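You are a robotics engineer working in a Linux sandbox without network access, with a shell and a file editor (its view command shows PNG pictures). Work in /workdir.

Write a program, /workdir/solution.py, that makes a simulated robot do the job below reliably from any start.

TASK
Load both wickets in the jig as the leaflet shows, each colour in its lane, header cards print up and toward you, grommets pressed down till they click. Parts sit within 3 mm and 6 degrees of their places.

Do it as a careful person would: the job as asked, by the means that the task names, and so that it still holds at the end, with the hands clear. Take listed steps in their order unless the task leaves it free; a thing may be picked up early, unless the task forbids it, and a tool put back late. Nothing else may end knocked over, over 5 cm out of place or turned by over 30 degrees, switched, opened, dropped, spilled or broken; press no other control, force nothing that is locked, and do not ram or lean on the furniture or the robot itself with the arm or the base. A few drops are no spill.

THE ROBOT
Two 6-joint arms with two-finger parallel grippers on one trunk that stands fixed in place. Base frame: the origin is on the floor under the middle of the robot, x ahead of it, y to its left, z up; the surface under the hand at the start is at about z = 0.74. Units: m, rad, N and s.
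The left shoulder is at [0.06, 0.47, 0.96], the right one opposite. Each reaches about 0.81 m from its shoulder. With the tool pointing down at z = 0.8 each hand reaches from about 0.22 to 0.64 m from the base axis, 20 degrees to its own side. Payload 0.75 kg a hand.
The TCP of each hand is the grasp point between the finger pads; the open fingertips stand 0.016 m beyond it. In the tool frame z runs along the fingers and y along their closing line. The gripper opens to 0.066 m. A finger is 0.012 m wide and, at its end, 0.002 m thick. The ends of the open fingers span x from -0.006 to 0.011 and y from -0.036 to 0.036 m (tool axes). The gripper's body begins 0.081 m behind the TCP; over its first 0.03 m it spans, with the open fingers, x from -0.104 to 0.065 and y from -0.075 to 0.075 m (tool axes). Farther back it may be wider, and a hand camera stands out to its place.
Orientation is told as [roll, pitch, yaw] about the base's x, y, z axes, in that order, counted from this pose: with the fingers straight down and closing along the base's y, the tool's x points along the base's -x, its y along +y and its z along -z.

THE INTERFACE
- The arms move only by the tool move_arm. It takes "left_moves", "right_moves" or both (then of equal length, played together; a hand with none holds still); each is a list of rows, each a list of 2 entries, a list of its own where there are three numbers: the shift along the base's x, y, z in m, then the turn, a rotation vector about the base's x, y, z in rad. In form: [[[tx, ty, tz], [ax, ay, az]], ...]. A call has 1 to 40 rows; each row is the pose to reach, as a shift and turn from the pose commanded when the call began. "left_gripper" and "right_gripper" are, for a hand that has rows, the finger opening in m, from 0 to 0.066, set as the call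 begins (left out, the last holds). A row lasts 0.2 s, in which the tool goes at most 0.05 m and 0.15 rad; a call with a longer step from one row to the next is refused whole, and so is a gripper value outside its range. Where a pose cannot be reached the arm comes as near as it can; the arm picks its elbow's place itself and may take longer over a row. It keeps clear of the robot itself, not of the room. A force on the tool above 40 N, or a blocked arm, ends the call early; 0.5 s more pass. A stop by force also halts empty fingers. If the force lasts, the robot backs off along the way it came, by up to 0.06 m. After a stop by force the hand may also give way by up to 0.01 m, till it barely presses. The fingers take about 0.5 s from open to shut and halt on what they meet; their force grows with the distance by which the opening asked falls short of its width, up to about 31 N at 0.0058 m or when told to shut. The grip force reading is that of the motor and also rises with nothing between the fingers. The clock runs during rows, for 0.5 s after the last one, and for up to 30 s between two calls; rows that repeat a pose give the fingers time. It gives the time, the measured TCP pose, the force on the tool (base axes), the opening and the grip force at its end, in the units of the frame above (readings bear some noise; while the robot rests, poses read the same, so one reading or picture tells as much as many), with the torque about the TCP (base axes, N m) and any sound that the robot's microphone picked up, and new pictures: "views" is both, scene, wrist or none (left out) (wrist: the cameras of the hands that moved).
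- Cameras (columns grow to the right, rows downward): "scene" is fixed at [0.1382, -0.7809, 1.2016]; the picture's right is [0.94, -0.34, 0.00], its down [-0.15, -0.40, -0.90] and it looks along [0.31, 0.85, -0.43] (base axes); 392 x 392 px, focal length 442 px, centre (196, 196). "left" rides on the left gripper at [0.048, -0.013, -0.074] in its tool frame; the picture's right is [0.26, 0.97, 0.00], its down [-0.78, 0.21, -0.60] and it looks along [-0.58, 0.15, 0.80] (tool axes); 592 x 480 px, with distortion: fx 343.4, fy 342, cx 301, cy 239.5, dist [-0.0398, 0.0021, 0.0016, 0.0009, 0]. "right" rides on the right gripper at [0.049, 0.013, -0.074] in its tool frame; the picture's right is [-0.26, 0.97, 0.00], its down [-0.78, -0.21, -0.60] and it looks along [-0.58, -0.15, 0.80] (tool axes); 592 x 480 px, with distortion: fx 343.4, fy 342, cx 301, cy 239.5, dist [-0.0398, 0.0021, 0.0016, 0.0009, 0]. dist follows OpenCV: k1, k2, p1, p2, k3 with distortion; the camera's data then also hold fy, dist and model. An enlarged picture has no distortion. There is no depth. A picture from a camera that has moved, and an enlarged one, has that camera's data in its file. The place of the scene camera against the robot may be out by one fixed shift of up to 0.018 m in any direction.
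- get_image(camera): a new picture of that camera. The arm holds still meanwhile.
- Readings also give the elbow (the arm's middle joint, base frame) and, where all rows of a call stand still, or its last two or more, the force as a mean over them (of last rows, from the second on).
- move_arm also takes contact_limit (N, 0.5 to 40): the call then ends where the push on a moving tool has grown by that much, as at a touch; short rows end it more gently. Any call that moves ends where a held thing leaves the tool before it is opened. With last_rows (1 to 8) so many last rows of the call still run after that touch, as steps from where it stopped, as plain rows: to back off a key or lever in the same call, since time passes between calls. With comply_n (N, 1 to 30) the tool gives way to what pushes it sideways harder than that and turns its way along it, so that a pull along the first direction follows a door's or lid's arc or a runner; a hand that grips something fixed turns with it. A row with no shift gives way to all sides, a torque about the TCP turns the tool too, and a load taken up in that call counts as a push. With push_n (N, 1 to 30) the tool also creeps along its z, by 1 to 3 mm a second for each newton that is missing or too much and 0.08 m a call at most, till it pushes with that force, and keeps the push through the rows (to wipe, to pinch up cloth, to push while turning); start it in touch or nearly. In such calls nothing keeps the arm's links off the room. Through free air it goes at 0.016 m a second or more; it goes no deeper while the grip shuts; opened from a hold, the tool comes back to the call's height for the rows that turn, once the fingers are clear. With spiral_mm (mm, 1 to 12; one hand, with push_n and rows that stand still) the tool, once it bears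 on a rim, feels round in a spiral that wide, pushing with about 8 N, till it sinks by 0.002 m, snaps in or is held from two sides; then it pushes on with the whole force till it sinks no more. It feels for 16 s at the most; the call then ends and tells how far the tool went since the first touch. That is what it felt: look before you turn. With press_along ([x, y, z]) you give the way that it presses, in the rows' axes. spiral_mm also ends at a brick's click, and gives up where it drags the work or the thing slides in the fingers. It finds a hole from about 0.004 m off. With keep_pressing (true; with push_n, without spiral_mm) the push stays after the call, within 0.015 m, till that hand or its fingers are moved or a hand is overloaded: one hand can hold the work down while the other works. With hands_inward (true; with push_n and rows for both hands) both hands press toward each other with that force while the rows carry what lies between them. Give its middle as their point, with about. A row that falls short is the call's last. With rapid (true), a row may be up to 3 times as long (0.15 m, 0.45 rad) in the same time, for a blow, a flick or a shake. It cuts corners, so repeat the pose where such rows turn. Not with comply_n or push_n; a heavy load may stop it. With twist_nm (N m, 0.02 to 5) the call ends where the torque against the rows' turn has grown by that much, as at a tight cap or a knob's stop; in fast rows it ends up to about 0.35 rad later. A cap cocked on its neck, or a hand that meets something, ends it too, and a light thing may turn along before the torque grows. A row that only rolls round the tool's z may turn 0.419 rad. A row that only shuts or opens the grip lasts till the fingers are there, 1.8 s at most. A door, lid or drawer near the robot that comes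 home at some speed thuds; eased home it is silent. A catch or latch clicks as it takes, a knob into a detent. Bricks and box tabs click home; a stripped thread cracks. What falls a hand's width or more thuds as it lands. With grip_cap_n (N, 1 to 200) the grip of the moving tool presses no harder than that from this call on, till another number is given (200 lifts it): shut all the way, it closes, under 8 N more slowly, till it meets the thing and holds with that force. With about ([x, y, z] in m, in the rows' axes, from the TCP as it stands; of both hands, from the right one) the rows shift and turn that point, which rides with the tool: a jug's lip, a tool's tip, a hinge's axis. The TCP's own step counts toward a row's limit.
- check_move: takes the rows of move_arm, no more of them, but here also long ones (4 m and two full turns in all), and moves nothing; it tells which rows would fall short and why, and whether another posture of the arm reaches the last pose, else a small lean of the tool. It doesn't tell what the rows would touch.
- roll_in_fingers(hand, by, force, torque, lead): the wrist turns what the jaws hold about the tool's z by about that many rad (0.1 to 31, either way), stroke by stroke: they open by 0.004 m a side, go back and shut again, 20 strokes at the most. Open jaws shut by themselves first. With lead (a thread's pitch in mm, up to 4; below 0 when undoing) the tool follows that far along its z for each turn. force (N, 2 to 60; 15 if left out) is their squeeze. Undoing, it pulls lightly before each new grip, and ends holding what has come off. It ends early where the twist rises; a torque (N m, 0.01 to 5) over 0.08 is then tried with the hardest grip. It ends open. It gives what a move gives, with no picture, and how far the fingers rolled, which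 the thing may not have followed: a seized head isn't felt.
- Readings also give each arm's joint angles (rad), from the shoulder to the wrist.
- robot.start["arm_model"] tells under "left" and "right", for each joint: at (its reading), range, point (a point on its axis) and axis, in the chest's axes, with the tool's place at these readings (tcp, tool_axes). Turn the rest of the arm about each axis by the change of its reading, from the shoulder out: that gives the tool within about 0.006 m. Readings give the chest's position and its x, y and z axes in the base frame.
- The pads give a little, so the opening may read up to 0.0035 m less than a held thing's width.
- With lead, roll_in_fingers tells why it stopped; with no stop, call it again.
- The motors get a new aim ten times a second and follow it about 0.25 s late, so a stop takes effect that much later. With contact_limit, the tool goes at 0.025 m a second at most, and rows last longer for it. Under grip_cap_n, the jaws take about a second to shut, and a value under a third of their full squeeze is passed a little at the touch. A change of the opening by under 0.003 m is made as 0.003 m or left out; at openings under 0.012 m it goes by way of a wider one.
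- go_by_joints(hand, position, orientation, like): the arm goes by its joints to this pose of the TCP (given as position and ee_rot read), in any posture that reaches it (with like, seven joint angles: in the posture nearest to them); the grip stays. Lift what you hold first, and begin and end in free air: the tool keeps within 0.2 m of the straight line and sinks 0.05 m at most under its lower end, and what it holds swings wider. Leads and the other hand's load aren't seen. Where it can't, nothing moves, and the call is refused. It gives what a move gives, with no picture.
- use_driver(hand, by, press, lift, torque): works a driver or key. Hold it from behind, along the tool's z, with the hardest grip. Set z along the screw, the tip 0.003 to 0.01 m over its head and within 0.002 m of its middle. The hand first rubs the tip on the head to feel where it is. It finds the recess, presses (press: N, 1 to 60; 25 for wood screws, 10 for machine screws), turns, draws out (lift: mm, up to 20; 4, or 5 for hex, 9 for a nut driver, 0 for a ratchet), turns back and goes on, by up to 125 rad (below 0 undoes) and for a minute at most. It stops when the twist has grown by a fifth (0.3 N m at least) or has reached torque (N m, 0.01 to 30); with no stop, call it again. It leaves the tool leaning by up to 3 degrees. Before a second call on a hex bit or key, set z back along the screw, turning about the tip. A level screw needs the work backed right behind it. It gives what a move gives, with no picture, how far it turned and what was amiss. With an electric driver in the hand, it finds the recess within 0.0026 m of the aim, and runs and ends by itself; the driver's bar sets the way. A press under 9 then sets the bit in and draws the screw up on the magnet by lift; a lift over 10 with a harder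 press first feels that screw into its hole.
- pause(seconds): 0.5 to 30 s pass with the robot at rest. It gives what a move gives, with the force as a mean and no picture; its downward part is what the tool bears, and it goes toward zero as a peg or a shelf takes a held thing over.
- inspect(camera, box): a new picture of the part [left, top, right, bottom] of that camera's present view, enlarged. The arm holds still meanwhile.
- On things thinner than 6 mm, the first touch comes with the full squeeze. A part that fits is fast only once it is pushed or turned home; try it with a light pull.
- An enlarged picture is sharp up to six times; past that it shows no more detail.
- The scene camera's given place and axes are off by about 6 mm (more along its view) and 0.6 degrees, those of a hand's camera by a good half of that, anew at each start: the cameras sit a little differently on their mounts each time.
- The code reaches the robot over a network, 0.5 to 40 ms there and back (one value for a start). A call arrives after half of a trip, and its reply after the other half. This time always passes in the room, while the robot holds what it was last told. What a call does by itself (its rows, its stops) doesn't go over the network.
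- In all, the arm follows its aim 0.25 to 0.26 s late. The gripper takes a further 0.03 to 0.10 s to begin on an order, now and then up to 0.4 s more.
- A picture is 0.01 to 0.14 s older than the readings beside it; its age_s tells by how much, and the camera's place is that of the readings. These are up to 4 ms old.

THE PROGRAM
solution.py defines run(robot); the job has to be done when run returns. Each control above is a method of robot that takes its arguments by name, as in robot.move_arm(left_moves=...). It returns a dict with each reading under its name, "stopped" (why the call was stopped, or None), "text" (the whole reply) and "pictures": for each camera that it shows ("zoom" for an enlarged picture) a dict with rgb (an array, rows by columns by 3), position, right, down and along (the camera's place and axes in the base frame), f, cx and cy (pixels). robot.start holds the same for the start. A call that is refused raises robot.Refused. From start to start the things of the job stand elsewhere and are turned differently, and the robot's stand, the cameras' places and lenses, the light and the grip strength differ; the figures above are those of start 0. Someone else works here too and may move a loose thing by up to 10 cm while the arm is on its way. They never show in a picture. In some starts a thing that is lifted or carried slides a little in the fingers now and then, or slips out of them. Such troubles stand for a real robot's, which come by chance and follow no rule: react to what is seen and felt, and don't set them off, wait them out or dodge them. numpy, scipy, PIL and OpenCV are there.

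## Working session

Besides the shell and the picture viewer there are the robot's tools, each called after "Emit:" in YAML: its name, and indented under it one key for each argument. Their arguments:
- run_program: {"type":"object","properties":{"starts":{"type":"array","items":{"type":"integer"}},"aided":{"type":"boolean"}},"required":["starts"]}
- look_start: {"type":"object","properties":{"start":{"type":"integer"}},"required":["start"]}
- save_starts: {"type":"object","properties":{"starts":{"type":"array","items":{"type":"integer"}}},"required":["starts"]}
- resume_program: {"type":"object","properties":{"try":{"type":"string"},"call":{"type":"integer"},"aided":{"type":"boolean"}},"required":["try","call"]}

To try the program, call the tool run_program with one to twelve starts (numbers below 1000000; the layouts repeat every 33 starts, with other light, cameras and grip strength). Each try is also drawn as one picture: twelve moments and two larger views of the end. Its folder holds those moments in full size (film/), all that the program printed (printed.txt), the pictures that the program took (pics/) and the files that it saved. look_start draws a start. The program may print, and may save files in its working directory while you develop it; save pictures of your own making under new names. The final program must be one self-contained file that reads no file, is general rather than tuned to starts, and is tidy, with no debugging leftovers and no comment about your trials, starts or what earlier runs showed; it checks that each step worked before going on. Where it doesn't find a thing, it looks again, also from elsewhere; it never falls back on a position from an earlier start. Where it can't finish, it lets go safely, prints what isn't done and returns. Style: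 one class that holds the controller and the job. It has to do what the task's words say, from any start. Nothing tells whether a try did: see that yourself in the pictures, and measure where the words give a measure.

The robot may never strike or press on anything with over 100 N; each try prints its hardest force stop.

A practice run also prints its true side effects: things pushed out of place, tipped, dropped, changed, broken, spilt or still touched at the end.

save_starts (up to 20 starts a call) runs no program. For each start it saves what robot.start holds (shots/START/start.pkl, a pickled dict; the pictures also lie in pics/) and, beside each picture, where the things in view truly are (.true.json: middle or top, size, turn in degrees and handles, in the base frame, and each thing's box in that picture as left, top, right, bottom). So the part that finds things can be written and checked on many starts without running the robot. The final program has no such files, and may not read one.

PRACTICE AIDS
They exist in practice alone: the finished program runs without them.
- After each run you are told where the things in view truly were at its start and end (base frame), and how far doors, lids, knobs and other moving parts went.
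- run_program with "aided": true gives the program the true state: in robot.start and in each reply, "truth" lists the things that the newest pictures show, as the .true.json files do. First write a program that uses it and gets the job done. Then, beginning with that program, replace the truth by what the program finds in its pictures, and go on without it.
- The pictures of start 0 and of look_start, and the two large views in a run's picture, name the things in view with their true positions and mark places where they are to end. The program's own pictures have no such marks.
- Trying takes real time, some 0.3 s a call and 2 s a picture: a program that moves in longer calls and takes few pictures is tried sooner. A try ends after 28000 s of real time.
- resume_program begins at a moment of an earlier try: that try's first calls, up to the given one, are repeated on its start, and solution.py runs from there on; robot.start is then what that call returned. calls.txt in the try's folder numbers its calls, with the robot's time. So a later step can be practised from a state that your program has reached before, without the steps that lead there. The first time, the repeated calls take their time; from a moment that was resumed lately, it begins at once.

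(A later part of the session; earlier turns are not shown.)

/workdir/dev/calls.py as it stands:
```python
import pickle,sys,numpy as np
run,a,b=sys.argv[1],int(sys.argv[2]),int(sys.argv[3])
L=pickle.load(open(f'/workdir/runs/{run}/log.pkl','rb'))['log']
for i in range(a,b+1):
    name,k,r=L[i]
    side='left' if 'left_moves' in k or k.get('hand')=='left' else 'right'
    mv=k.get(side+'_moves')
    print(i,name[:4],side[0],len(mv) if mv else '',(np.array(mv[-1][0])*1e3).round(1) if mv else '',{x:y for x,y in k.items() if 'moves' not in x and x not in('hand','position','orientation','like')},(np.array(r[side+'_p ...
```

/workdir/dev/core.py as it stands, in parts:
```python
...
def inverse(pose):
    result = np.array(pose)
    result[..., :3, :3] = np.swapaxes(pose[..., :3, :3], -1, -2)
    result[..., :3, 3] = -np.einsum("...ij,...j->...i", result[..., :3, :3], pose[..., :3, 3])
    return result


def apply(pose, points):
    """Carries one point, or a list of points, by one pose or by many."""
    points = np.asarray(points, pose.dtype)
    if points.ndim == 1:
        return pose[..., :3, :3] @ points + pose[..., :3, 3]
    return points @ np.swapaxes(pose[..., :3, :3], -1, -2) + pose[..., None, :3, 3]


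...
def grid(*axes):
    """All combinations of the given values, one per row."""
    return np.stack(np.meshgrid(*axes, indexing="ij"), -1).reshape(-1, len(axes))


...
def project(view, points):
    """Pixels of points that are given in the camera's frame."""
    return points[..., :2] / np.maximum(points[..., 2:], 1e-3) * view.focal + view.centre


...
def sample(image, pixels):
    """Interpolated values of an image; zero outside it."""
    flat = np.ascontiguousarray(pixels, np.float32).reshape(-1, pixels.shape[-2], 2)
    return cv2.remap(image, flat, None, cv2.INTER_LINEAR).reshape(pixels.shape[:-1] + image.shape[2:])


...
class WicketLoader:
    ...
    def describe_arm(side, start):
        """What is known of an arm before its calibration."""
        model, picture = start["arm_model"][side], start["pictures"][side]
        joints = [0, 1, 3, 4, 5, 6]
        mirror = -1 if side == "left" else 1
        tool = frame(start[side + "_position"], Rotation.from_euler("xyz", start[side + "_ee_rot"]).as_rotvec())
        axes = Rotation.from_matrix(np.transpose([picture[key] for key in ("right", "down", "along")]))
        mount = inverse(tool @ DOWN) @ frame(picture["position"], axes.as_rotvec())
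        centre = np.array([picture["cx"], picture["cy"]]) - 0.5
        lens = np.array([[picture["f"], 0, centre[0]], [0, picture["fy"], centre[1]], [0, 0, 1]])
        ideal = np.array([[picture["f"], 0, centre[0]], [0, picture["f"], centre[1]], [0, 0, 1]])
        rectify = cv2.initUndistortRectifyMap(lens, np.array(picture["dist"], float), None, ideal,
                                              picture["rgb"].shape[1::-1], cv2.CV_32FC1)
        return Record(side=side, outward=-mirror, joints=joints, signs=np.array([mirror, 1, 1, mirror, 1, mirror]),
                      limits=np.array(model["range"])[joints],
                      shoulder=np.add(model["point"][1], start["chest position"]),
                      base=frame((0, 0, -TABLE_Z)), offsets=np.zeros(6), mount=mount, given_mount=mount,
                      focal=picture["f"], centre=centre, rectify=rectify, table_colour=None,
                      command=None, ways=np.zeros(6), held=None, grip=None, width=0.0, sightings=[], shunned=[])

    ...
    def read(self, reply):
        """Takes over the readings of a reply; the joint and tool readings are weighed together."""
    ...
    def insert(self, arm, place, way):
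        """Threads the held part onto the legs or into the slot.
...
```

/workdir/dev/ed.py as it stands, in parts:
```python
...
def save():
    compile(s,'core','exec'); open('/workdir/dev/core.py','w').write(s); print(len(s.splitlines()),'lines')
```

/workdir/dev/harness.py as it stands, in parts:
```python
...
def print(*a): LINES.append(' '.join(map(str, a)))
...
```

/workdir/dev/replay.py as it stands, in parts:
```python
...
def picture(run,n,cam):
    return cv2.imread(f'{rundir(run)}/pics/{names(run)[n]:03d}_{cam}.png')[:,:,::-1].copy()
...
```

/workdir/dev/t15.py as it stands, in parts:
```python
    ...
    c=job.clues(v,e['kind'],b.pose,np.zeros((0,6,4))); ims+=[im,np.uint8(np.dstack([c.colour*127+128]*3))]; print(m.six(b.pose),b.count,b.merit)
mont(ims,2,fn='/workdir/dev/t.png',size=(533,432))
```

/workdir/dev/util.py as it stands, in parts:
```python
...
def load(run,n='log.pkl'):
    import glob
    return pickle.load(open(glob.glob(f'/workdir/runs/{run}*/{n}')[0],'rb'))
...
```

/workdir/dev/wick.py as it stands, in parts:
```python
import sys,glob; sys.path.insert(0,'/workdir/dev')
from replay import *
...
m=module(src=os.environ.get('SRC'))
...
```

Emit:
run_program:
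  starts: [21,22,23,24,25,26,27,28,29,30,31,32]
  aided: true

```text
start 21: the program ran to its end; ended at 1591 s after 1081 calls; force stops 0; side effects: none; picture: runs/036_start21/film.png
truly, at the start (base frame, m): wire wicket middle [0.555, 0.306, 0.786], turned -106.0 degrees; backing card middle [0.354, 0.54, 0.756], turned -99.0 degrees; blue bag wad middle [0.393, 0.301, 0.747], turned -101.0 degrees; blue bag wad middle [0.346, 0.411, 0.747], turned -96.0 degrees; header card middle [0.504, 0.517, 0.756], turned -99.0 degrees; wire wicket middle [0.574, -0.059, 0.786], turned -88.0 degrees; backing card middle [0.481, -0.206, 0.756], turned -83.0 degrees; pink bag wad middle [0.403, 0.014, 0.747], turned -96.0 degrees; pink bag wad middle [0.425, -0.089, 0.747], turned -104.0 degrees; header card middle [0.632, -0.188, 0.756], turned -83.0 degrees; rubber grommet middle [0.572, 0.386, 0.746], turned -24.0 degrees; rubber grommet middle [0.609, 0.411, 0.746], turned -35.0 degrees; rubber grommet middle [0.586, 0.211, 0.746], turned 85.0 degrees; rubber grommet middle [0.431, -0.291, 0.746], turned 151.0 degrees; wire holder middle [0.574, -0.059, 0.753], turned -88.0 degrees; card rest middle [0.528, -0.201, 0.747], turned -83.0 degrees
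truly, at the end (base frame, m): wire wicket middle [0.53, 0.202, 0.786], turned -90.0 degrees; backing card middle [0.452, 0.202, 0.768], turned -90.0 degrees; blue bag wad middle [0.452, 0.202, 0.777], turned -90.0 degrees; blue bag wad middle [0.452, 0.2, 0.791], turned 91.0 degrees; header card middle [0.524, 0.202, 0.8], turned -90.0 degrees; wire wicket middle [0.53, 0.098, 0.786], turned -91.0 degrees; pink bag wad middle [0.452, 0.098, 0.791], turned -90.0 degrees; pink bag wad middle [0.453, 0.098, 0.777], turned -90.0 degrees; header card middle [0.524, 0.098, 0.8], turned -90.0 degrees; rubber grommet middle [0.53, 0.186, 0.808], turned -96.0 degrees; rubber grommet middle [0.53, 0.114, 0.809], turned 178.0 degrees; rubber grommet middle [0.53, 0.082, 0.809], turned -148.0 degrees; card rest middle [0.4, 0.533, 0.747], turned -99.0 degrees; wire holder middle [0.553, 0.307, 0.753], turned -106.0 degrees
real 994 s ['Trouble: dropped', 'Trouble: dropped', "Trouble: the grommet isn't where it was", 'Done: both wickets are loaded.']

start 22: the program ran to its end; ended at 1930 s after 1253 calls; force stops 0; side effects: none; picture: runs/036_start22/film.png
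truly, at the start (base frame, m): wire wicket middle [0.572, 0.256, 0.786], turned -78.0 degrees; backing card middle [0.396, 0.458, 0.756], turned -92.0 degrees; blue bag wad middle [0.408, 0.236, 0.747], turned -94.0 degrees; blue bag wad middle [0.385, 0.35, 0.747], turned 75.0 degrees; header card middle [0.548, 0.453, 0.756], turned -92.0 degrees; wire wicket middle [0.623, -0.086, 0.786], turned -66.0 degrees; backing card middle [0.398, -0.245, 0.756], turned -90.0 degrees; pink bag wad middle [0.4, -0.058, 0.747], turned -82.0 degrees; pink bag wad middle [0.431, -0.161, 0.747], turned -86.0 degrees; header card middle [0.55, -0.245, 0.756], turned -90.0 degrees; rubber grommet middle [0.538, 0.323, 0.746], turned -91.0 degrees; rubber grommet middle [0.463, 0.516, 0.746], turned 27.0 degrees; rubber grommet middle [0.642, -0.328, 0.746], turned 176.0 degrees; card rest middle [0.445, -0.245, 0.747], turned -90.0 degrees; wire holder middle [0.572, 0.256, 0.753], turned -78.0 degrees; card rest middle [0.443, 0.456, 0.747], turned -92.0 degrees
truly, at the end (base frame, m): wire wicket middle [0.53, 0.152, 0.786], turned -90.0 degrees; backing card middle [0.452, 0.152, 0.768], turned -90.0 degrees; blue bag wad middle [0.453, 0.151, 0.791], turned -90.0 degrees; blue bag wad middle [0.453, 0.152, 0.777], turned -90.0 degrees; header card middle [0.525, 0.152, 0.8], turned -90.0 degrees; wire wicket middle [0.53, 0.048, 0.786], turned -90.0 degrees; pink bag wad middle [0.453, 0.048, 0.777], turned -90.0 degrees; pink bag wad middle [0.453, 0.048, 0.791], turned -90.0 degrees; header card middle [0.525, 0.048, 0.8], turned -90.0 degrees; rubber grommet middle [0.53, 0.136, 0.808], turned -135.0 degrees; rubber grommet middle [0.53, 0.032, 0.808], turned -132.0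 degrees; rubber grommet middle [0.53, 0.064, 0.808], turned 135.0 degrees; card rest middle [0.443, 0.456, 0.747], turned -92.0 degrees; card rest middle [0.445, -0.245, 0.747], turned -90.0 degrees
real 1141 s ['Trouble: dropped', 'Trouble: the left arm was stopped: stopped in row 7 (left hand): the h', 'Trouble: dropped', 'Trouble: the right arm was stopped: stopped in row 9 (right hand): the', "Trouble: the header isn't where it was", 'Done: both wickets are loaded.']

start 23: the program ran to its end; ended at 1626 s after 1086 calls; force stops 0; side effects: none; picture: runs/036_start23/film.png
truly, at the start (base frame, m): wire wicket middle [0.523, 0.208, 0.786], turned -76.0 degrees; backing card middle [0.398, 0.395, 0.756], turned -90.0 degrees; blue bag wad middle [0.355, 0.192, 0.747], turned -99.0 degrees; blue bag wad middle [0.369, 0.309, 0.747], turned -88.0 degrees; header card middle [0.55, 0.395, 0.756], turned -90.0 degrees; wire wicket middle [0.562, -0.152, 0.786], turned -75.0 degrees; backing card middle [0.374, -0.294, 0.756], turned -86.0 degrees; pink bag wad middle [0.385, -0.086, 0.747], turned -93.0 degrees; pink bag wad middle [0.389, -0.195, 0.747], turned -77.0 degrees; header card middle [0.526, -0.283, 0.756], turned -86.0 degrees; rubber grommet middle [0.587, 0.311, 0.746], turned -2.0 degrees; rubber grommet middle [0.587, -0.086, 0.746], turned -97.0 degrees; rubber grommet middle [0.597, -0.226, 0.746], turned -4.0 degrees; wire holder middle [0.523, 0.208, 0.753], turned -76.0 degrees; card rest middle [0.421, -0.291, 0.747], turned -86.0 degrees; wire holder middle [0.562, -0.152, 0.753], turned -75.0 degrees
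truly, at the end (base frame, m): backing card middle [0.452, 0.102, 0.768], turned -90.0 degrees; blue bag wad middle [0.452, 0.103, 0.791], turned -91.0 degrees; blue bag wad middle [0.453, 0.102, 0.777], turned -90.0 degrees; header card middle [0.524, 0.102, 0.8], turned -91.0 degrees; wire wicket middle [0.53, -0.002, 0.786], turned -90.0 degrees; pink bag wad middle [0.453, -0.002, 0.791], turned 90.0 degrees; pink bag wad middle [0.453, -0.002, 0.777], turned -90.0 degrees; header card middle [0.525, -0.002, 0.8], turned -90.0 degrees; rubber grommet middle [0.53, 0.014, 0.808], turned -61.0 degrees; rubber grommet middle [0.53, -0.018, 0.808], turned 10.0 degrees; card rest middle [0.445, 0.395, 0.747], turned -90.0 degrees; card rest middle [0.421, -0.291, 0.747], turned -86.0 degrees
real 1009 s ['Trouble: the right arm stays off its aim', 'Trouble: dropped', "Trouble: the pink isn't where it was", 'Trouble: dropped', 'Done: both wickets are loaded.']

start 24: the program ran to its end; ended at 1396 s after 940 calls; force stops 0; side effects: none; picture: runs/036_start24/film.png
truly, at the start (base frame, m): wire wicket middle [0.538, 0.314, 0.786], turned -117.0 degrees; backing card middle [0.313, 0.467, 0.756], turned -85.0 degrees; blue bag wad middle [0.339, 0.274, 0.747], turned -86.0 degrees; blue bag wad middle [0.346, 0.364, 0.747], turned -84.0 degrees; header card middle [0.465, 0.48, 0.756], turned -85.0 degrees; wire wicket middle [0.448, -0.053, 0.786], turned -92.0 degrees; backing card middle [0.379, -0.28, 0.756], turned -87.0 degrees; pink bag wad middle [0.297, -0.045, 0.747], turned -91.0 degrees; pink bag wad middle [0.347, -0.144, 0.747], turned -88.0 degrees; header card middle [0.53, -0.272, 0.756], turned -87.0 degrees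; rubber grommet middle [0.553, 0.12, 0.746], turned 146.0 degrees; rubber grommet middle [0.578, -0.209, 0.746], turned 174.0 degrees; rubber grommet middle [0.47, -0.123, 0.746], turned -151.0 degrees; wire holder middle [0.448, -0.053, 0.753], turned -92.0 degrees; card rest middle [0.425, -0.278, 0.747], turned -87.0 degrees; wire holder middle [0.538, 0.314, 0.753], turned -117.0 degrees
truly, at the end (base frame, m): backing card middle [0.402, 0.152, 0.768], turned -90.0 degrees; blue bag wad middle [0.403, 0.152, 0.777], turned -90.0 degrees; blue bag wad middle [0.403, 0.152, 0.791], turned -90.0 degrees; header card middle [0.475, 0.152, 0.8], turned -90.0 degrees; wire wicket middle [0.48, 0.048, 0.786], turned -90.0 degrees; backing card middle [0.402, 0.049, 0.768], turned -90.0 degrees; pink bag wad middle [0.402, 0.048, 0.777], turned -90.0 degrees; pink bag wad middle [0.402, 0.048, 0.791], turned -90.0 degrees; header card middle [0.474, 0.048, 0.8], turned -90.0 degrees; rubber grommet middle [0.48, 0.136, 0.808], turned 159.0 degrees; rubber grommet middle [0.48, 0.168, 0.808], turned -139.0 degrees; rubber grommet middle [0.48, 0.032, 0.809], turned -161.0 degrees; rubber grommet middle [0.48, 0.064, 0.809], turned -87.0 degrees; card rest middle [0.36, 0.471, 0.747], turned -85.0 degrees; card rest middle [0.425, -0.278, 0.747], turned -87.0 degrees; wire holder middle [0.535, 0.316, 0.753], turned -117.0 degrees
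real 893 s ['Trouble: dropped', 'Trouble: dropped', 'Done: both wickets are loaded.']

start 25: the program ran to its end; ended at 1827 s after 1165 calls; force stops 0; side effects: none; picture: runs/036_start25/film.png
truly, at the start (base frame, m): backing card middle [0.37, 0.336, 0.756], turned -83.0 degrees; blue bag wad middle [0.305, 0.088, 0.747], turned -95.0 degrees; blue bag wad middle [0.381, 0.187, 0.747], turned -100.0 degrees; header card middle [0.521, 0.355, 0.756], turned -83.0 degrees; wire wicket middle [0.491, -0.282, 0.786], turned -59.0 degrees; backing card middle [0.298, -0.411, 0.756], turned -93.0 degrees; pink bag wad middle [0.334, -0.218, 0.747], turned -85.0 degrees; pink bag wad middle [0.45, -0.506, 0.747], turned 89.0 degrees; header card middle [0.45, -0.419, 0.756], turned -93.0 degrees; rubber grommet middle [0.498, 0.107, 0.746], turned -55.0 degrees; rubber grommet middle [0.549, -0.024, 0.746], turned 59.0 degrees; rubber grommet middle [0.521, -0.413, 0.746], turned -92.0 degrees; wire holder middle [0.528, 0.173, 0.753], turned -77.0 degrees; card rest middle [0.345, -0.413, 0.747], turned -93.0 degrees; leaflet middle [0.681, 0.003, 0.873], turned -92.0 degrees; wire holder middle [0.491, -0.282, 0.753], turned -59.0 degrees
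truly, at the end (base frame, m): wire wicket middle [0.48, 0.002, 0.786], turned -90.0 degrees; backing card middle [0.402, 0.002, 0.768], turned -90.0 degrees; blue bag wad middle [0.402, 0.002, 0.791], turned -90.0 degrees; blue bag wad middle [0.403, 0.002, 0.777], turned -90.0 degrees; header card middle [0.474, 0.002, 0.8], turned -90.0 degrees; backing card middle [0.402, -0.102, 0.768], turned -90.0 degrees; pink bag wad middle [0.403, -0.102, 0.777], turned -90.0 degrees; pink bag wad middle [0.403, -0.102, 0.791], turned -90.0 degrees; header card middle [0.474, -0.102, 0.8], turned -90.0 degrees; rubber grommet middle [0.48, -0.014, 0.808], turned -41.0 degrees; rubber grommet middle [0.48, 0.018, 0.808], turned 10.0 degrees; card rest middle [0.345, -0.413, 0.747], turned -93.0 degrees; card rest middle [0.416, 0.342, 0.747], turned -83.0 degrees; wire holder middle [0.488, -0.284, 0.753], turned -59.0 degrees
real 1105 s ['Trouble: dropped', 'Trouble: dropped', "Trouble: the header isn't where it was", "Trouble: the header isn't where it was", "Trouble: the header isn't where it was", "Trouble: the header isn't where it was", "Trouble: the header isn't where it was", 'Done: both wickets are loaded.']

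start 26: the program ran to its end; ended at 1478 s after 969 calls; force stops 0; side effects: none; picture: runs/036_start26/film.png
truly, at the start (base frame, m): wire wicket middle [0.518, 0.191, 0.786], turned -109.0 degrees; backing card middle [0.438, 0.399, 0.756], turned -87.0 degrees; blue bag wad middle [0.375, 0.213, 0.747], turned 79.0 degrees; blue bag wad middle [0.368, 0.313, 0.747], turned -91.0 degrees; header card middle [0.59, 0.408, 0.756], turned -87.0 degrees; wire wicket middle [0.528, -0.143, 0.786], turned -99.0 degrees; backing card middle [0.312, -0.332, 0.756], turned -103.0 degrees; pink bag wad middle [0.307, -0.092, 0.747], turned -93.0 degrees; pink bag wad middle [0.376, -0.172, 0.747], turned -90.0 degrees; header card middle [0.46, -0.367, 0.756], turned -103.0 degrees; rubber grommet middle [0.548, 0.334, 0.746], turned 33.0 degrees; rubber grommet middle [0.321, 0.471, 0.746], turned -125.0 degrees; rubber grommet middle [0.247, 0.116, 0.746], turned -120.0 degrees; rubber grommet middle [0.59, -0.169, 0.746], turned -42.0 degrees; wire holder middle [0.528, -0.143, 0.753], turned -99.0 degrees; card rest middle [0.358, -0.342, 0.747], turned -103.0 degrees
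truly, at the end (base frame, m): backing card middle [0.403, 0.102, 0.768], turned -90.0 degrees; blue bag wad middle [0.402, 0.103, 0.791], turned -90.0 degrees; blue bag wad middle [0.402, 0.103, 0.777], turned -90.0 degrees; header card middle [0.474, 0.102, 0.8], turned -90.0 degrees; wire wicket middle [0.48, -0.002, 0.786], turned -90.0 degrees; pink bag wad middle [0.403, -0.003, 0.791], turned -90.0 degrees; pink bag wad middle [0.403, -0.002, 0.777], turned -90.0 degrees; header card middle [0.474, -0.002, 0.8], turned -90.0 degrees; rubber grommet middle [0.48, 0.014, 0.808], turned -9.0 degrees; rubber grommet middle [0.48, -0.018, 0.808], turned -28.0 degrees; card rest middle [0.358, -0.342, 0.747], turned -103.0 degrees; card rest middle [0.485, 0.401, 0.747], turned -87.0 degrees
real 953 s ['Trouble: dropped', 'Trouble: the right arm was stopped: stopped in row 24 (right hand): th', "Trouble: the pink isn't where it was", 'Trouble: dropped', 'Done: both wickets are loaded.']

start 27: the program ran to its end; ended at 1501 s after 1013 calls; force stops 0; side effects: none; picture: runs/036_start27/film.png
truly, at the start (base frame, m): wire wicket middle [0.534, 0.319, 0.786], turned -58.0 degrees; backing card middle [0.303, 0.454, 0.756], turned -95.0 degrees; blue bag wad middle [0.305, 0.269, 0.747], turned -88.0 degrees; blue bag wad middle [0.343, 0.357, 0.747], turned -86.0 degrees; header card middle [0.454, 0.441, 0.756], turned -95.0 degrees; backing card middle [0.367, -0.259, 0.756], turned -94.0 degrees; pink bag wad middle [0.33, -0.065, 0.747], turned -79.0 degrees; pink bag wad middle [0.347, -0.169, 0.747], turned -92.0 degrees; header card middle [0.519, -0.268, 0.756], turned -94.0 degrees; rubber grommet middle [0.551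, 0.104, 0.746], turned 166.0 degrees; rubber grommet middle [0.626, -0.17, 0.746], turned 172.0 degrees; rubber grommet middle [0.351, -0.328, 0.746], turned 35.0 degrees; card rest middle [0.414, -0.262, 0.747], turned -94.0 degrees; wire holder middle [0.495, -0.085, 0.753], turned -86.0 degrees; wire holder middle [0.534, 0.319, 0.753], turned -58.0 degrees; card rest middle [0.349, 0.45, 0.747], turned -95.0 degrees
truly, at the end (base frame, m): wire wicket middle [0.48, 0.152, 0.786], turned -90.0 degrees; backing card middle [0.402, 0.152, 0.768], turned -90.0 degrees; blue bag wad middle [0.402, 0.152, 0.777], turned -90.0 degrees; blue bag wad middle [0.402, 0.152, 0.791], turned -90.0 degrees; header card middle [0.474, 0.152, 0.8], turned -90.0 degrees; wire wicket middle [0.48, 0.048, 0.786], turned -90.0 degrees; backing card middle [0.403, 0.048, 0.768], turned -90.0 degrees; pink bag wad middle [0.403, 0.048, 0.777], turned -90.0 degrees; pink bag wad middle [0.403, 0.048, 0.791], turned -90.0 degrees; header card middle [0.475, 0.048, 0.8], turned -90.0 degrees; rubber grommet middle [0.48, 0.136, 0.809], turned -163.0 degrees; rubber grommet middle [0.48, 0.064, 0.808], turned -157.0 degrees; rubber grommet middle [0.48, 0.032, 0.808], turned 154.0 degrees; card rest middle [0.349, 0.45, 0.747], turned -95.0 degrees; card rest middle [0.414, -0.262, 0.747], turned -94.0 degrees; wire holder middle [0.532, 0.319, 0.753], turned -58.0 degrees
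real 937 s ['Trouble: dropped', 'Trouble: dropped', "Trouble: the pink isn't where it was", 'Done: both wickets are loaded.']

start 28: the program ran to its end; ended at 1519 s after 980 calls; force stops 0; side effects: none; picture: runs/036_start28/film.png
truly, at the start (base frame, m): wire wicket middle [0.562, 0.247, 0.786], turned -85.0 degrees; backing card middle [0.29, 0.453, 0.756], turned -88.0 degrees; blue bag wad middle [0.296, 0.255, 0.747], turned -85.0 degrees; blue bag wad middle [0.417, 0.37, 0.747], turned -90.0 degrees; header card middle [0.442, 0.458, 0.756], turned -88.0 degrees; wire wicket middle [0.547, -0.092, 0.786], turned -79.0 degrees; backing card middle [0.348, -0.245, 0.756], turned -90.0 degrees; pink bag wad middle [0.335, -0.061, 0.747], turned -94.0 degrees; pink bag wad middle [0.351, -0.167, 0.747], turned -94.0 degrees; header card middle [0.5, -0.245, 0.756], turned -90.0 degrees; rubber grommet middle [0.587, 0.393, 0.746], turned 123.0 degrees; rubber grommet middle [0.615, -0.25, 0.746], turned 167.0 degrees; rubber grommet middle [0.237, -0.28, 0.746], turned 65.0 degrees; card rest middle [0.395, -0.245, 0.747], turned -90.0 degrees; wire holder middle [0.547, -0.092, 0.753], turned -79.0 degrees; wire holder middle [0.562, 0.247, 0.753], turned -85.0 degrees
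truly, at the end (base frame, m): backing card middle [0.402, 0.152, 0.768], turned -90.0 degrees; blue bag wad middle [0.402, 0.152, 0.777], turned -90.0 degrees; blue bag wad middle [0.403, 0.152, 0.791], turned 90.0 degrees; header card middle [0.474, 0.152, 0.8], turned -90.0 degrees; wire wicket middle [0.48, 0.048, 0.786], turned -90.0 degrees; backing card middle [0.402, 0.048, 0.768], turned -90.0 degrees; pink bag wad middle [0.402, 0.048, 0.777], turned -90.0 degrees; pink bag wad middle [0.402, 0.047, 0.791], turned -90.0 degrees; header card middle [0.474, 0.047, 0.8], turned -90.0 degrees; rubber grommet middle [0.48, 0.064, 0.809], turned -118.0 degrees; rubber grommet middle [0.48, 0.032, 0.809], turned -99.0 degrees; card rest middle [0.337, 0.454, 0.747], turned -88.0 degrees; card rest middle [0.395, -0.245, 0.747], turned -90.0 degrees
real 950 s ["Trouble: the grommet isn't where it was", 'Trouble: dropped', 'Trouble: dropped', 'Done: both wickets are loaded.']

start 29: the program ran to its end; ended at 1581 s after 1067 calls; force stops 0; side effects: none; picture: runs/036_start29/film.png
truly, at the start (base frame, m): wire wicket middle [0.595, 0.194, 0.786], turned -70.0 degrees; backing card middle [0.347, 0.447, 0.756], turned -86.0 degrees; blue bag wad middle [0.339, 0.246, 0.747], turned -101.0 degrees; blue bag wad middle [0.328, 0.348, 0.747], turned -87.0 degrees; header card middle [0.499, 0.456, 0.756], turned -86.0 degrees; backing card middle [0.311, -0.272, 0.756], turned -93.0 degrees; pink bag wad middle [0.376, -0.056, 0.747], turned -95.0 degrees; pink bag wad middle [0.316, -0.156, 0.747], turned -82.0 degrees; header card middle [0.463, -0.279, 0.756], turned -93.0 degrees; rubber grommet middle [0.561, 0.086,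 0.746], turned 39.0 degrees; rubber grommet middle [0.467, -0.337, 0.746], turned 48.0 degrees; rubber grommet middle [0.519, -0.256, 0.746], turned -164.0 degrees; card rest middle [0.358, -0.274, 0.747], turned -93.0 degrees; wire holder middle [0.512, -0.049, 0.753], turned -98.0 degrees; wire holder middle [0.595, 0.194, 0.753], turned -70.0 degrees; card rest middle [0.394, 0.45, 0.747], turned -86.0 degrees
truly, at the end (base frame, m): wire wicket middle [0.48, 0.152, 0.786], turned -90.0 degrees; backing card middle [0.402, 0.152, 0.768], turned -90.0 degrees; blue bag wad middle [0.402, 0.152, 0.777], turned -90.0 degrees; blue bag wad middle [0.402, 0.152, 0.791], turned -90.0 degrees; header card middle [0.474, 0.152, 0.8], turned -90.0 degrees; wire wicket middle [0.48, 0.048, 0.786], turned -90.0 degrees; backing card middle [0.403, 0.048, 0.768], turned -90.0 degrees; pink bag wad middle [0.403, 0.048, 0.777], turned -90.0 degrees; pink bag wad middle [0.402, 0.046, 0.791], turned -89.0 degrees; header card middle [0.475, 0.047, 0.8], turned -90.0 degrees; rubber grommet middle [0.48, 0.136, 0.808], turned 71.0 degrees; rubber grommet middle [0.48, 0.032, 0.808], turned 8.0 degrees; rubber grommet middle [0.48, 0.064, 0.808], turned 170.0 degrees; card rest middle [0.394, 0.45, 0.747], turned -86.0 degrees; card rest middle [0.358, -0.274, 0.747], turned -93.0 degrees
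real 988 s ['Trouble: dropped', "Trouble: the pink isn't where it was", 'Trouble: dropped', 'Done: both wickets are loaded.']

start 30: the program ran to its end; ended at 1425 s after 969 calls; force stops 0; side effects: none; picture: runs/036_start30/film.png
truly, at the start (base frame, m): wire wicket middle [0.523, 0.255, 0.786], turned -72.0 degrees; backing card middle [0.364, 0.487, 0.756], turned -103.0 degrees; blue bag wad middle [0.36, 0.243, 0.747], turned -81.0 degrees; blue bag wad middle [0.405, 0.355, 0.747], turned -89.0 degrees; header card middle [0.512, 0.454, 0.756], turned -103.0 degrees; wire wicket middle [0.558, -0.07, 0.786], turned -96.0 degrees; backing card middle [0.383, -0.24, 0.756], turned -86.0 degrees; pink bag wad middle [0.416, -0.053, 0.747], turned -88.0 degrees; pink bag wad middle [0.389, -0.148, 0.747], turned -92.0 degrees; header card middle [0.535, -0.23, 0.756], turned -86.0 degrees; rubber grommet middle [0.577, 0.272, 0.746], turned 11.0 degrees; rubber grommet middle [0.542, -0.338, 0.746], turned 118.0 degrees; rubber grommet middle [0.395, -0.325, 0.746], turned 131.0 degrees; card rest middle [0.43, -0.237, 0.747], turned -86.0 degrees; wire holder middle [0.558, -0.07, 0.753], turned -96.0 degrees; wire holder middle [0.523, 0.255, 0.753], turned -72.0 degrees
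truly, at the end (base frame, m): wire wicket middle [0.53, 0.152, 0.786], turned -89.0 degrees; backing card middle [0.452, 0.152, 0.768], turned -90.0 degrees; blue bag wad middle [0.452, 0.152, 0.791], turned -90.0 degrees; blue bag wad middle [0.452, 0.152, 0.777], turned -90.0 degrees; header card middle [0.524, 0.152, 0.8], turned -90.0 degrees; wire wicket middle [0.53, 0.048, 0.786], turned -90.0 degrees; backing card middle [0.453, 0.048, 0.768], turned -90.0 degrees; pink bag wad middle [0.454, 0.048, 0.777], turned -90.0 degrees; pink bag wad middle [0.454, 0.048, 0.791], turned -90.0 degrees; header card middle [0.526, 0.048, 0.8], turned -90.0 degrees; rubber grommet middle [0.53, 0.168, 0.809], turned -44.0 degrees; rubber grommet middle [0.531, 0.032, 0.809], turned -170.0 degrees; rubber grommet middle [0.53, 0.064, 0.809], turned 173.0 degrees; card rest middle [0.409, 0.476, 0.747], turned -103.0 degrees; card rest middle [0.43, -0.237, 0.747], turned -86.0 degrees; wire holder middle [0.52, 0.256, 0.753], turned -72.0 degrees
real 902 s ['Trouble: dropped', 'Trouble: dropped', 'Done: both wickets are loaded.']

start 31: the program ran to its end; ended at 1417 s after 969 calls; force stops 0; side effects: none; picture: runs/036_start31/film.png
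truly, at the start (base frame, m): wire wicket middle [0.601, 0.227, 0.786], turned -82.0 degrees; backing card middle [0.353, 0.457, 0.756], turned -82.0 degrees; blue bag wad middle [0.368, 0.256, 0.747], turned -86.0 degrees; blue bag wad middle [0.329, 0.358, 0.747], turned -84.0 degrees; header card middle [0.504, 0.478, 0.756], turned -82.0 degrees; wire wicket middle [0.617, -0.003, 0.786], turned -76.0 degrees; backing card middle [0.378, -0.257, 0.756], turned -101.0 degrees; pink bag wad middle [0.328, -0.057, 0.747], turned -84.0 degrees; pink bag wad middle [0.323, -0.163, 0.747], turned -88.0 degrees; header card middle [0.527, -0.287, 0.756], turned -101.0 degrees; rubber grommet middle [0.429, 0.573, 0.746], turned 97.0 degrees; rubber grommet middle [0.454, 0.343, 0.746], turned 155.0 degrees; rubber grommet middle [0.586, 0.124, 0.746], turned -131.0 degrees; rubber grommet middle [0.466, -0.112, 0.746], turned 131.0 degrees; card rest middle [0.424, -0.266, 0.747], turned -101.0 degrees; wire holder middle [0.617, -0.003, 0.753], turned -76.0 degrees
truly, at the end (base frame, m): backing card middle [0.402, 0.152, 0.768], turned -90.0 degrees; blue bag wad middle [0.403, 0.152, 0.777], turned -90.0 degrees; blue bag wad middle [0.403, 0.152, 0.791], turned -90.0 degrees; header card middle [0.475, 0.152, 0.8], turned -90.0 degrees; wire wicket middle [0.48, 0.048, 0.786], turned -90.0 degrees; backing card middle [0.403, 0.048, 0.768], turned -90.0 degrees; pink bag wad middle [0.403, 0.048, 0.777], turned -90.0 degrees; pink bag wad middle [0.403, 0.048, 0.791], turned -90.0 degrees; header card middle [0.475, 0.048, 0.8], turned -90.0 degrees; rubber grommet middle [0.48, 0.168, 0.808], turned 29.0 degrees; rubber grommet middle [0.48, 0.064, 0.808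], turned -152.0 degrees; rubber grommet middle [0.48, 0.032, 0.808], turned 157.0 degrees; card rest middle [0.4, 0.464, 0.747], turned -82.0 degrees; card rest middle [0.424, -0.266, 0.747], turned -101.0 degrees
real 883 s ['Trouble: dropped', 'Trouble: dropped', 'Done: both wickets are loaded.']

start 32: the program ran to its end; ended at 854 s after 528 calls; force stops 1, the hardest at 40 N; side effects: none; picture: runs/036_start32/film.png
truly, at the start (base frame, m): wire wicket middle [0.583, 0.371, 0.786], turned -75.0 degrees; backing card middle [0.407, 0.521, 0.756], turned -95.0 degrees; blue bag wad middle [0.286, 0.254, 0.747], turned -4.0 degrees; blue bag wad middle [0.405, 0.405, 0.747], turned -87.0 degrees; wire wicket middle [0.583, -0.062, 0.786], turned -91.0 degrees; backing card middle [0.383, -0.194, 0.756], turned -90.0 degrees; pink bag wad middle [0.377, -0.307, 0.747], turned -115.0 degrees; pink bag wad middle [0.406, -0.095, 0.747], turned -76.0 degrees; header card middle [0.535, -0.195, 0.756], turned -90.0 degrees; rubber grommet middle [0.481, 0.323, 0.746], turned 155.0 degrees; rubber grommet middle [0.617, 0.3, 0.746], turned 103.0 degrees; rubber grommet middle [0.499, -0.307, 0.746], turned -170.0 degrees; rubber grommet middle [0.61, 0.09, 0.746], turned 48.0 degrees; wire holder middle [0.583, 0.371, 0.753], turned -75.0 degrees; card rest middle [0.454, 0.517, 0.747], turned -95.0 degrees; card rest middle [0.43, -0.194, 0.747], turned -90.0 degrees
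truly, at the end (base frame, m): wire wicket middle [0.53, 0.202, 0.786], turned -89.0 degrees; backing card middle [0.457, 0.285, 0.742], turned -90.0 degrees; blue bag wad middle [0.286, 0.254, 0.747], turned -4.0 degrees; blue bag wad middle [0.405, 0.405, 0.747], turned -87.0 degrees; header card middle [0.558, 0.507, 0.756], turned -95.0 degrees; wire wicket middle [0.53, 0.098, 0.786], turned -90.0 degrees; backing card middle [0.383, -0.194, 0.756], turned -90.0 degrees; pink bag wad middle [0.377, -0.307, 0.747], turned -115.0 degrees; pink bag wad middle [0.406, -0.095, 0.747], turned -76.0 degrees; header card middle [0.535, -0.195, 0.756], turned -90.0 degrees; rubber grommet middle [0.481, 0.323, 0.746], turned 155.0 degrees; card rest middle [0.454, 0.517, 0.747], turned -95.0 degrees; wire holder middle [0.58, 0.371, 0.753], turned -76.0 degrees
real 562 s ['Trouble: dropped', 'Trouble: the left arm was stopped: stopped in row 7 (left hand): the f', 'Giving up: too many troubles', 'Not done: the backing at height 0.026 m in the blue lane is missing; t']
```

```bash
cd /workdir && python dev/judge.py 036 | cut -c1-170; echo; grep -A60 DROP runs/036_start32/dev.txt | cut -c1-135 | head -48; echo == 25; grep -A32 "DROP header" runs/036_start25/dev.txt | cut -c1-135; echo == 23; grep -B2 -A3 "stays off" runs/036_start23/dev.txt | cut -c1-135
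```

```text
036_start21 calls 1082 worst 2.2 ['blue[-1. -2.  0.] y1 t180'] picks 19 threads 14 snaps 4 troubles 3 []
036_start22 calls 1254 worst 1.0 [] picks 24 threads 15 snaps 4 troubles 5 []
036_start23 calls 1087 worst 1.4 ['pink[ 0. -0.  0.] y0 t180'] picks 20 threads 17 snaps 4 troubles 4 []
036_start24 calls 941 worst 1.4 [] picks 17 threads 14 snaps 4 troubles 2 []
036_start25 calls 1166 worst 1.0 [] picks 17 threads 15 snaps 4 troubles 7 []
036_start26 calls 970 worst 1.4 [] picks 18 threads 14 snaps 4 troubles 4 []
036_start27 calls 1014 worst 1.4 [] picks 18 threads 15 snaps 4 troubles 3 []
036_start28 calls 981 worst 1.4 ['blue[0. 0. 0.] y0 t180'] picks 19 threads 14 snaps 4 troubles 3 []
036_start29 calls 1068 worst 2.2 ['pink[-1. -2.  0.] y1 t0'] picks 19 threads 15 snaps 4 troubles 3 []
036_start30 calls 970 worst 1.4 [] picks 17 threads 14 snaps 4 troubles 2 []
036_start31 calls 970 worst 1.0 [] picks 18 threads 15 snaps 4 troubles 2 []
036_start32 calls 529 worst 0.0 ['NO backing', 'NO blue', 'NO blue', 'NO header', 'NO grommet', 'NO grommet', 'NO backing', 'NO pink', 'NO pink', 'NO header', 'NO grommet

  [263] DROP backing [-88. 123. 143.]
  [264] TEXT ['heard: thud']
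Trouble: dropped
  [275] best_fit backing 7s #93 0.06 0.03 0.99 0.67 0.94 0.55 -> 0.99
  [281] best_fit backing 3s #99 0.06 0.01 1.00 0.73 -> 1.00
  [281] FOUND backing [-89. 129.   1.] y-0 t0 true[-0.  1.  1.] y-1 t0
[281] SHOVE
  [296] shove [-59.8 126.1   3.8] [-8.5, 2.6, 7.0]
  [297] shove [-56.4 126.7   3.9] [-7.5, 1.4, 5.1]
  [303] shoved (23.0 -0.1 -1.3|-0.2 -0.1 0.5)
[303] SHOVE
  [327] shove [-97.9 131.7   3.7] [7.6, -1.9, 6.2]
  [328] shove [-102.8  130.4    3.8] [8.4, -1.2, 6.9]
  [334] shoved (-31.2 0.6 -0.1|-0.1 -0.0 0.1)
[334] SHOVE
  [361] shove [-69.7 127.2   3.8] [-7.7, 2.5, 5.3]
  [367] shoved (19.0 0.1 0.2|-0.1 0.0 -0.3)
[367] SHOVE
  [380] STOPPED stopped in row 7 (left hand): the force on the tool passed its limit at 40 N (the readings are from after the stop); th
Trouble: the left arm was stopped: stopped in row 7 (left hand): the force on the tool passed its limit at 40 N (the readings are from 
[385] SHOVE
  [397] shove [-41.4 126.2   3.7] [-7.1, 2.0, 5.1]
  [398] shove [-37.2 127.    4. ] [-8.4, 1.8, 6.7]
  [404] shoved (28.3 -1.2 -0.4|-0.3 -0.0 -0.0)
[404] SHOVE
  [418] shove [-77.4 130.6   3.8] [7.8, -2.1, 5.7]
  [419] shove [-87.  129.9   3.8] [8.4, -1.5, 7.2]
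  [425] shoved (-31.6 -0.0 -1.1|-0.5 0.6 0.3)
[425] SHOVE
  [437] shove [-44.1 126.2   3.6] [-8.3, 1.9, 4.3]
  [443] shoved (24.8 -0.6 -0.1|-0.3 -0.1 -0.2)
[443] SHOVE
  [456] shove [-83.2 129.9   3.9] [8.0, -1.7, 7.2]
  [457] shove [-92.9 128.9   4. ] [9.1, -0.7, 8.2]
  [463] shoved (-31.0 -0.1 -0.5|-0.4 0.1 0.1)
[463] SHOVE
  [478] shove [-49.  125.3   3.8] [-8.1, 2.9, 6.3]
  [484] shoved (24.4 -0.1 -0.2|-0.5 -0.1 -0.1)
[484] SHOVE
  [498] shove [-94.3 137.9   3.8] [8.6, -3.2, 7.3]
  [499] shove [-100.5  138.5    3.8] [8.0, -2.6, 7.4]
  [505] shoved (-34.0 9.2 0.6|-0.3 -0.2 -0.1)
[505] SHOVE
  [520] shove [-59.4 134.2   3.5] [-7.8, 2.5, 7.1]
  [526] shoved (24.4 -2.6 0.7|-0.1 -0.2 0.0)
Giving up: too many troubles
Not done: the backing at height 0.026 m in the blue lane is missing; the backing at height 0.026 m in the pink lane is missing; the blu
== 25
  [552] DROP header [  6. 119. 142.]
Trouble: dropped
  [564] best_fit header 5s #163 0.77 0.82 0.84 0.64 -> 0.84
  [570] best_fit header 2s #167 0.08 0.62 1.00 0.72 -> 1.00
  [570] FOUND header [  9. 117.  16.] y0 t33 true[-1.  0.  1.] y0 t33
[570] SHOVE
  [574] PRINT 0.087 1.00
  [580] shove [-16.4 150.4   2.2] [8.4, -7.3, 3.4]
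  [581] shove [-18.7 152.1   2. ] [11.1, -8.0, 8.2]
  [582] shove [-24.5 156.3   2.1] [12.8, -8.5, 9.0]
  [583] shove [-30.1 159.5   2.2] [13.0, -7.9, 10.4]
Trouble: the header isn't where it was
  [595] best_fit header 4s #174 0.65 0.72 0.83 0.60 -> 0.83
  [601] best_fit header 2s #178 0.47 0.47 0.87 0.59 -> 0.87
  [601] FOUND header [  2. 120.  17.] y-2 t31 true[-0.  0. -1.] y-3 t31
[601] SHOVE
  [605] PRINT 0.072 1.00
  [611] shove [-13.3 135.   10.4] [8.6, -3.3, 6.3]
  [612] shove [-24.4 135.5   8.9] [10.8, -0.6, 8.4]
  [613] shove [-34.2 132.9   9.3] [11.3, 0.3, 9.0]
  [619] shoved (-18.8 -5.6 -2.2|0.0 -2.4 4.5)
[619] SHOVE
  [625] PRINT 0.092 1.00
  [637] shove [-44.5 148.    2.1] [6.5, -4.5, 4.8]
  [638] shove [-44.8 147.9   2.2] [11.5, -7.1, 7.6]
  [639] shove [-49.8 151.1   2.1] [13.4, -7.6, 9.3]
  [640] shove [-55.2 153.7   2.4] [12.2, -7.4, 9.8]
Trouble: the header isn't where it was
  [652] best_fit header 3s #188 0.74 0.77 0.88 0.60 -> 0.88
  [660] best_fit header 2s #192 0.38 0.31 0.88 0.68 -> 0.88
  [660] FOUND header [-26. 117.  17.] y-6 t32 true[-0. -0.  1.] y-9 t32
[660] SHOVE
  [664] PRINT 0.072 1.00
== 23
[74] PICK grom r c6.9 y-0 l30 at(0,0,6) VIA(-253,41,0,97)
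Trouble: the right arm stays off its aim
[83] PICK grom r c7.0 y180 l-25 at(0,0,7) VIA(-254,-48,0,114)
  [103] put_down (-254.1 -48.3 0.0|0.0 0.0 114.1)
[116] PICK wick l c0.8 y-0 l15 at(1,0,50)
```

```bash
cd /workdir && python dev/calls.py 036_start32 368 382 | cut -c1-150; echo; python dev/calls.py 036_start23 75 83 | cut -c1-150;  grep -B3 -A8 -E "STOPPED|isn't where" runs/036_start22/dev.txt | cut -c1-120 | grep -v -E "best_fit|thread x|seated" | head -50
```

```text
368 move l 6 [-15.    5.  -35.6] {'left_gripper': 0.066} [456.  277.1 790.5] [0.9, 0.4, 2.7] 66.0 0.0 
369 move l 5 [ -0.4   1.3 -12. ] {} [456.1 277.4 781.8] [-5.5, 2.4, 9.6] 66.0 0.1 
370 move l 4 [ 0.5 -0.2 -2.4] {} [456.2 277.3 781.7] [-7.4, 4.3, 14.2] 66.0 0.0 
371 move l 4 [-1.1  0.6 -1. ] {} [456.3 277.3 781.7] [-2.7, 1.4, 16.4] 66.0 0.2 
372 move l 1 [0. 0. 0.] {'views': 'wrist'} [456.3 277.3 781.7] [-3.4, 2.4, 16.7] 66.0 0.1 
373 move l 4 [ 2.1 -0.4  0.9] {} [456.3 277.3 781.6] [-4.5, 3.0, 17.2] 66.0 0.0 
374 move l 4 [ 0.6 -0.   0.2] {} [456.3 277.3 781.6] [-7.7, 4.3, 16.1] 66.0 0.1 
375 move l 4 [ 0.5 -0.   0.3] {} [456.4 277.3 781.6] [-7.5, 3.7, 16.7] 66.0 0.1 
376 move l 1 [0. 0. 0.] {'views': 'wrist'} [456.4 277.3 781.6] [-7.9, 2.9, 17.0] 66.0 0.0 
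377 move l 3 [0. 0. 0.] {'grip_cap_n': 200, 'left_gripper': 0.0} [442.9 252.6 781.4] [-15.0, -2.3, 17.9] 0.0 24.3 
378 move l 7 [ 3.7  5.4 -7.2] {} [443.1 252.7 781.2] [-21.7, -0.9, 29.7] 0.0 23.9 
379 move l 7 [ 0.9 -0.4  0.2] {} [443.2 252.7 781.2] [-23.0, -1.0, 30.7] 0.0 23.7 
380 move l 7 [ 0.8 -0.4  0.5] {} [444.3 254.2 782. ] [-1.9, 0.9, 0.2] 0.0 0.1 stopped in row 7 (left hand): the force on the too
381 go_b l   {} [444.  253.6 782.2] [-0.7, 0.9, -0.6] 0.0 0.1 
382 move l 3 [0. 0. 0.] {'grip_cap_n': 200, 'left_gripper': 0.014} [444.1 253.5 782.4] [-1.3, 0.2, -1.2] 14.0 0.0 

75 move r 11 [  87.    65.4 -106.3] {'right_gripper': 0.066} [588.1 -94.1 803.5] [3.3, 4.3, 6.2] 65.8 0.1 
76 move r 6 [ -1.8   3.6 -12.5] {} [592.6 -91.5 802.5] [-5.4, -5.5, 14.8] 66.1 0.1 
77 move r 6 [-6.1 -0.7 -8.5] {} [590.  -91.5 801.9] [-2.2, -3.3, 18.2] 66.1 0.1 
78 move r 6 [0.4 0.7 1.8] {} [589.9 -91.  801.4] [-5.1, -5.8, 18.2] 66.1 0.1 
79 go_b r   {} [590.1 -90.7 802.1] [6.2, 6.0, 1.3] 66.1 0.0 
80 move r 6 [ -6.   -5.  -28.3] {} [591.6 -90.2 802.4] [7.1, 5.6, 13.2] 66.1 0.1 
81 move r 6 [ -5.2  -2.5 -12. ] {} [590.2 -90.9 801.9] [-1.9, -1.0, 19.1] 66.1 0.2 
82 move r 6 [0.2 0.9 0. ] {} [590.4 -90.1 802. ] [-4.4, -3.7, 19.0] 66.1 0.0 
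83 move r 6 [0.  0.2 0. ] {} [591.  -89.3 802.3] [5.0, 3.1, 19.8] 66.1 0.1 
[395] PICK blue l c3.6 y180 l-5 at(-77,0,4) VIA(-216,235,0,-169)
  [410] put_down (-215.9 235.1 0.0|-0.0 -0.0 -168.7)
[421] PICK blue l c0.9 y-0 l5 at(-77,0,4)
  [439] STOPPED stopped in row 7 (left hand): the held thing left the tool; the commanded pose is now the measured one
Trouble: the left arm was stopped: stopped in row 7 (left hand): the held thing left the tool; the commanded pose is now
  [456] FOUND blue [-143.  256.    6.] y-169 t1 true[0. 0. 1.] y191 t0
[456] PICK blue l c0.9 y-0 l-0 at(-77,0,4)
[506] PICK pink l c3.6 y-0 l25 at(-107,0,6)
--
  [675] shove [ -82.2 -158.2   16.4] [2.2, 7.8, 8.8]
  [681] shoved (-1.5 -16.4 -0.2|0.1 -0.2 0.8)
[681] PICK pink r c3.7 y-0 l30 at(-92,0,6)
  [699] STOPPED stopped in row 9 (right hand): the held thing left the tool; the commanded pose is now the measured one
Trouble: the right arm was stopped: stopped in row 9 (right hand): the held thing left the tool; the commanded pose is n
  [716] FOUND pink [ -82. -160.    7.] y4 t0 true[-0. -0. -0.] y4 t0
[716] PICK pink r c4.3 y-0 l35 at(-92,0,7)
[768] PICK head l c0.6 y-0 l10 at(-1,0,-1)
--
  [824] PRINT 0.071 1.00
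  [840] put_down (-238.4 -214.8 0.0|0.0 0.0 -50.4)
[851] PICK head l c2.2 y-0 l25 at(-1,0,0)
Trouble: the header isn't where it was
  [868] FOUND header [-252. -268.    2.] y-56 t1 true[-0. -0. -0.] y-56 t0
[868] PICK head r c5.2 y180 l-5 at(-1,0,-2) VIA(-267,-184,0,-106)
  [872] PRINT 0.034 1.00
  [882] put_down (-267.2 -184.4 0.0|-0.0 -0.0 -106.0)
[895] PICK head l c2.1 y-0 l25 at(-1,0,0)
  [900] PRINT 0.136 1.00
```

```bash
cd /workdir && sed -n 1,16p dev/wick.py && cat > dev/t19.py <<'E'
import sys,glob,pickle,re,numpy as np,cv2,json
sys.path.insert(0,'/workdir/dev'); import core as m
from PIL import Image
R=[];ims=[]
for d in sorted(glob.glob('/workdir/runs/03[456]_*')):
    P=pickle.load(open(d+'/log.pkl','rb')); F=[f for f in P['fits'] if f['kind']=='header' and len(f['views'])==1 and f['support']>.6]
    L=P['log']; shots=[i for i,l in enumerate(L) if l[2].get('pictures')]
    txt=open(d+'/dev.txt').read()
    ns=[int(x) for x in re.findall(r'\[(\d+)\] PRINT',txt)] or ([686,721] if d.endswith('034_start2') else [])
    for n in ns:
        f=[f for f in F if f['views'][0][0]==n]
        if not f: continue
        _,side,cam,focal,centre=f[-1]['views'][0]; pic=L[n][2]['pictures'][side]
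        files=sorted(glob.glob(f'{d}/pics/*_{side}.png')); k=[i for i in shots if side in L[i][2]['pictures']].index(n)
        if len(files)!=len([i for i in shots if side in L[i][2]['pictures']]): k-=1
        rgb=np.array(Image.open(files[k]).convert('RGB'))
        lens=np.array([[pic['f'],0,centre[0]],[0,pic['fy'],centre[1]],[0,0,1]]); ideal=lens.copy(); ideal[1,1]=pic['f']
        im=cv2.GaussianBlur(cv2.remap(rgb.astype('f4'),*cv2.initUndistortRectifyMap(lens,np.array(pic['dist'],float),None,ideal,rgb.shape[1::-1],cv2.CV_32FC1),cv2.INTER_CUBIC),(0,0),.7)
        v=m.Record(focal=focal,centre=centre); T=m.inverse(cam)@f[-1]['pose']
        def rough(x):
            px=m.project(v,m.apply(T,m.grid(np.linspace(x-.002,x+.002,5),np.linspace(-.018,.018,73),[.004]))).reshape(5,-1,2)
            s=np.log(m.sample(im,px)[...,0]+4); return np.percentile(abs(s-cv2.blur(s,(9,1))),60)
        R.append((rough(-.014),rough(.009),d[-11:],n))
        ims.append(m.sample(im,m.project(v,m.apply(T,m.grid(np.linspace(.018,-.028,92),np.linspace(.03,-.03,120),[.004]))).reshape(92,120,2)))
o=np.argsort([r[0]/r[1] for r in R]); print(len(R))
for i in o[:10]: print('%.4f %.4f'%R[i][:2],R[i][2:])
print('blank strip max',max(r[1] for r in R))
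Image.fromarray(np.clip(np.hstack([ims[i] for i in list(o[:7])+[o[-1]]]),0,255).astype('u1')).save('/workdir/dev/t.png')
E
python dev/t19.py
```

```text
import sys,glob; sys.path.insert(0,'/workdir/dev')
from replay import *
import os
m=module(src=os.environ.get('SRC'))
def cases(pat='*'):
    for fn in sorted(glob.glob(f'/workdir/dev/wick_{pat}.pkl')):
        C=pickle.load(open(fn,'rb')); run=C[0]['run']; D=loadlog(run); job=m.WicketLoader(m.Record(start=reply(run,D['log'],0)))
        for c in C:
            job.things=[m.Record(kind=k,pose=p) for k,p in c['things']]; views=[]
            for v in c['views']:
                arm=job.arms[v['side']=='right']; arm.mount=v['mount']; arm.table_colour=v['colour']
                im=cv2.remap(picture(run,v['n'],v['side']).astype('f4'),*arm.rectify,cv2.INTER_CUBIC,borderMode=cv2.BORDER_REPLICATE)
                w=m.Record(arm=arm,opening=v['opening'],image=cv2.GaussianBlur(im,(0,0),.7),focal=arm.focal,centre=arm.centre,camera=v["camera"],masked=False); job.mask_fingers(w); views.append(w)
            yield job,c,views
def err(c,pose):
    return np.append((m.middle_of('wicket',pose)-c['truth'][0])*1e3,(np.degrees(m.heading(pose))-c['truth'][1]+90)%180-90)
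73
0.0066 0.1098 ('036_start30', 613)
0.0048 0.0088 ('036_start25', 541)
0.0057 0.0093 ('036_start23', 749)
0.0026 0.0036 ('036_start25', 735)
0.0079 0.0100 ('036_start27', 618)
0.0066 0.0081 ('035_start13', 604)
0.0109 0.0123 ('035_start14', 617)
0.0028 0.0031 ('036_start25', 664)
0.0062 0.0067 ('036_start26', 602)
0.0058 0.0062 ('035_start13', 558)
blank strip max 0.10975705
```

```bash
cd /workdir && python - <<'E'
s=open('dev/t19.py').read()
a=s.index("        files=sorted"); b=s.index("        lens=")
s=s[:a]+"        rgb=picture(d.split('/')[-1],n,side)\n"+s[b:]
s=s.replace("from PIL import Image","from PIL import Image\nfrom replay import picture")
open('dev/t19.py','w').write(s)
E
python dev/t19.py
```

```text
73
0.0046 0.0048 ('/034_start2', 686)
0.0051 0.0044 ('/034_start2', 721)
0.0622 0.0124 ('035_start13', 635)
0.0713 0.0076 ('036_start22', 824)
0.0812 0.0082 ('035_start17', 597)
0.0342 0.0032 ('036_start22', 872)
0.1164 0.0108 ('036_start30', 575)
0.0744 0.0068 ('035_start18', 630)
0.0831 0.0074 ('036_start24', 600)
0.0999 0.0082 ('035_start16', 609)
blank strip max 0.01235924
```

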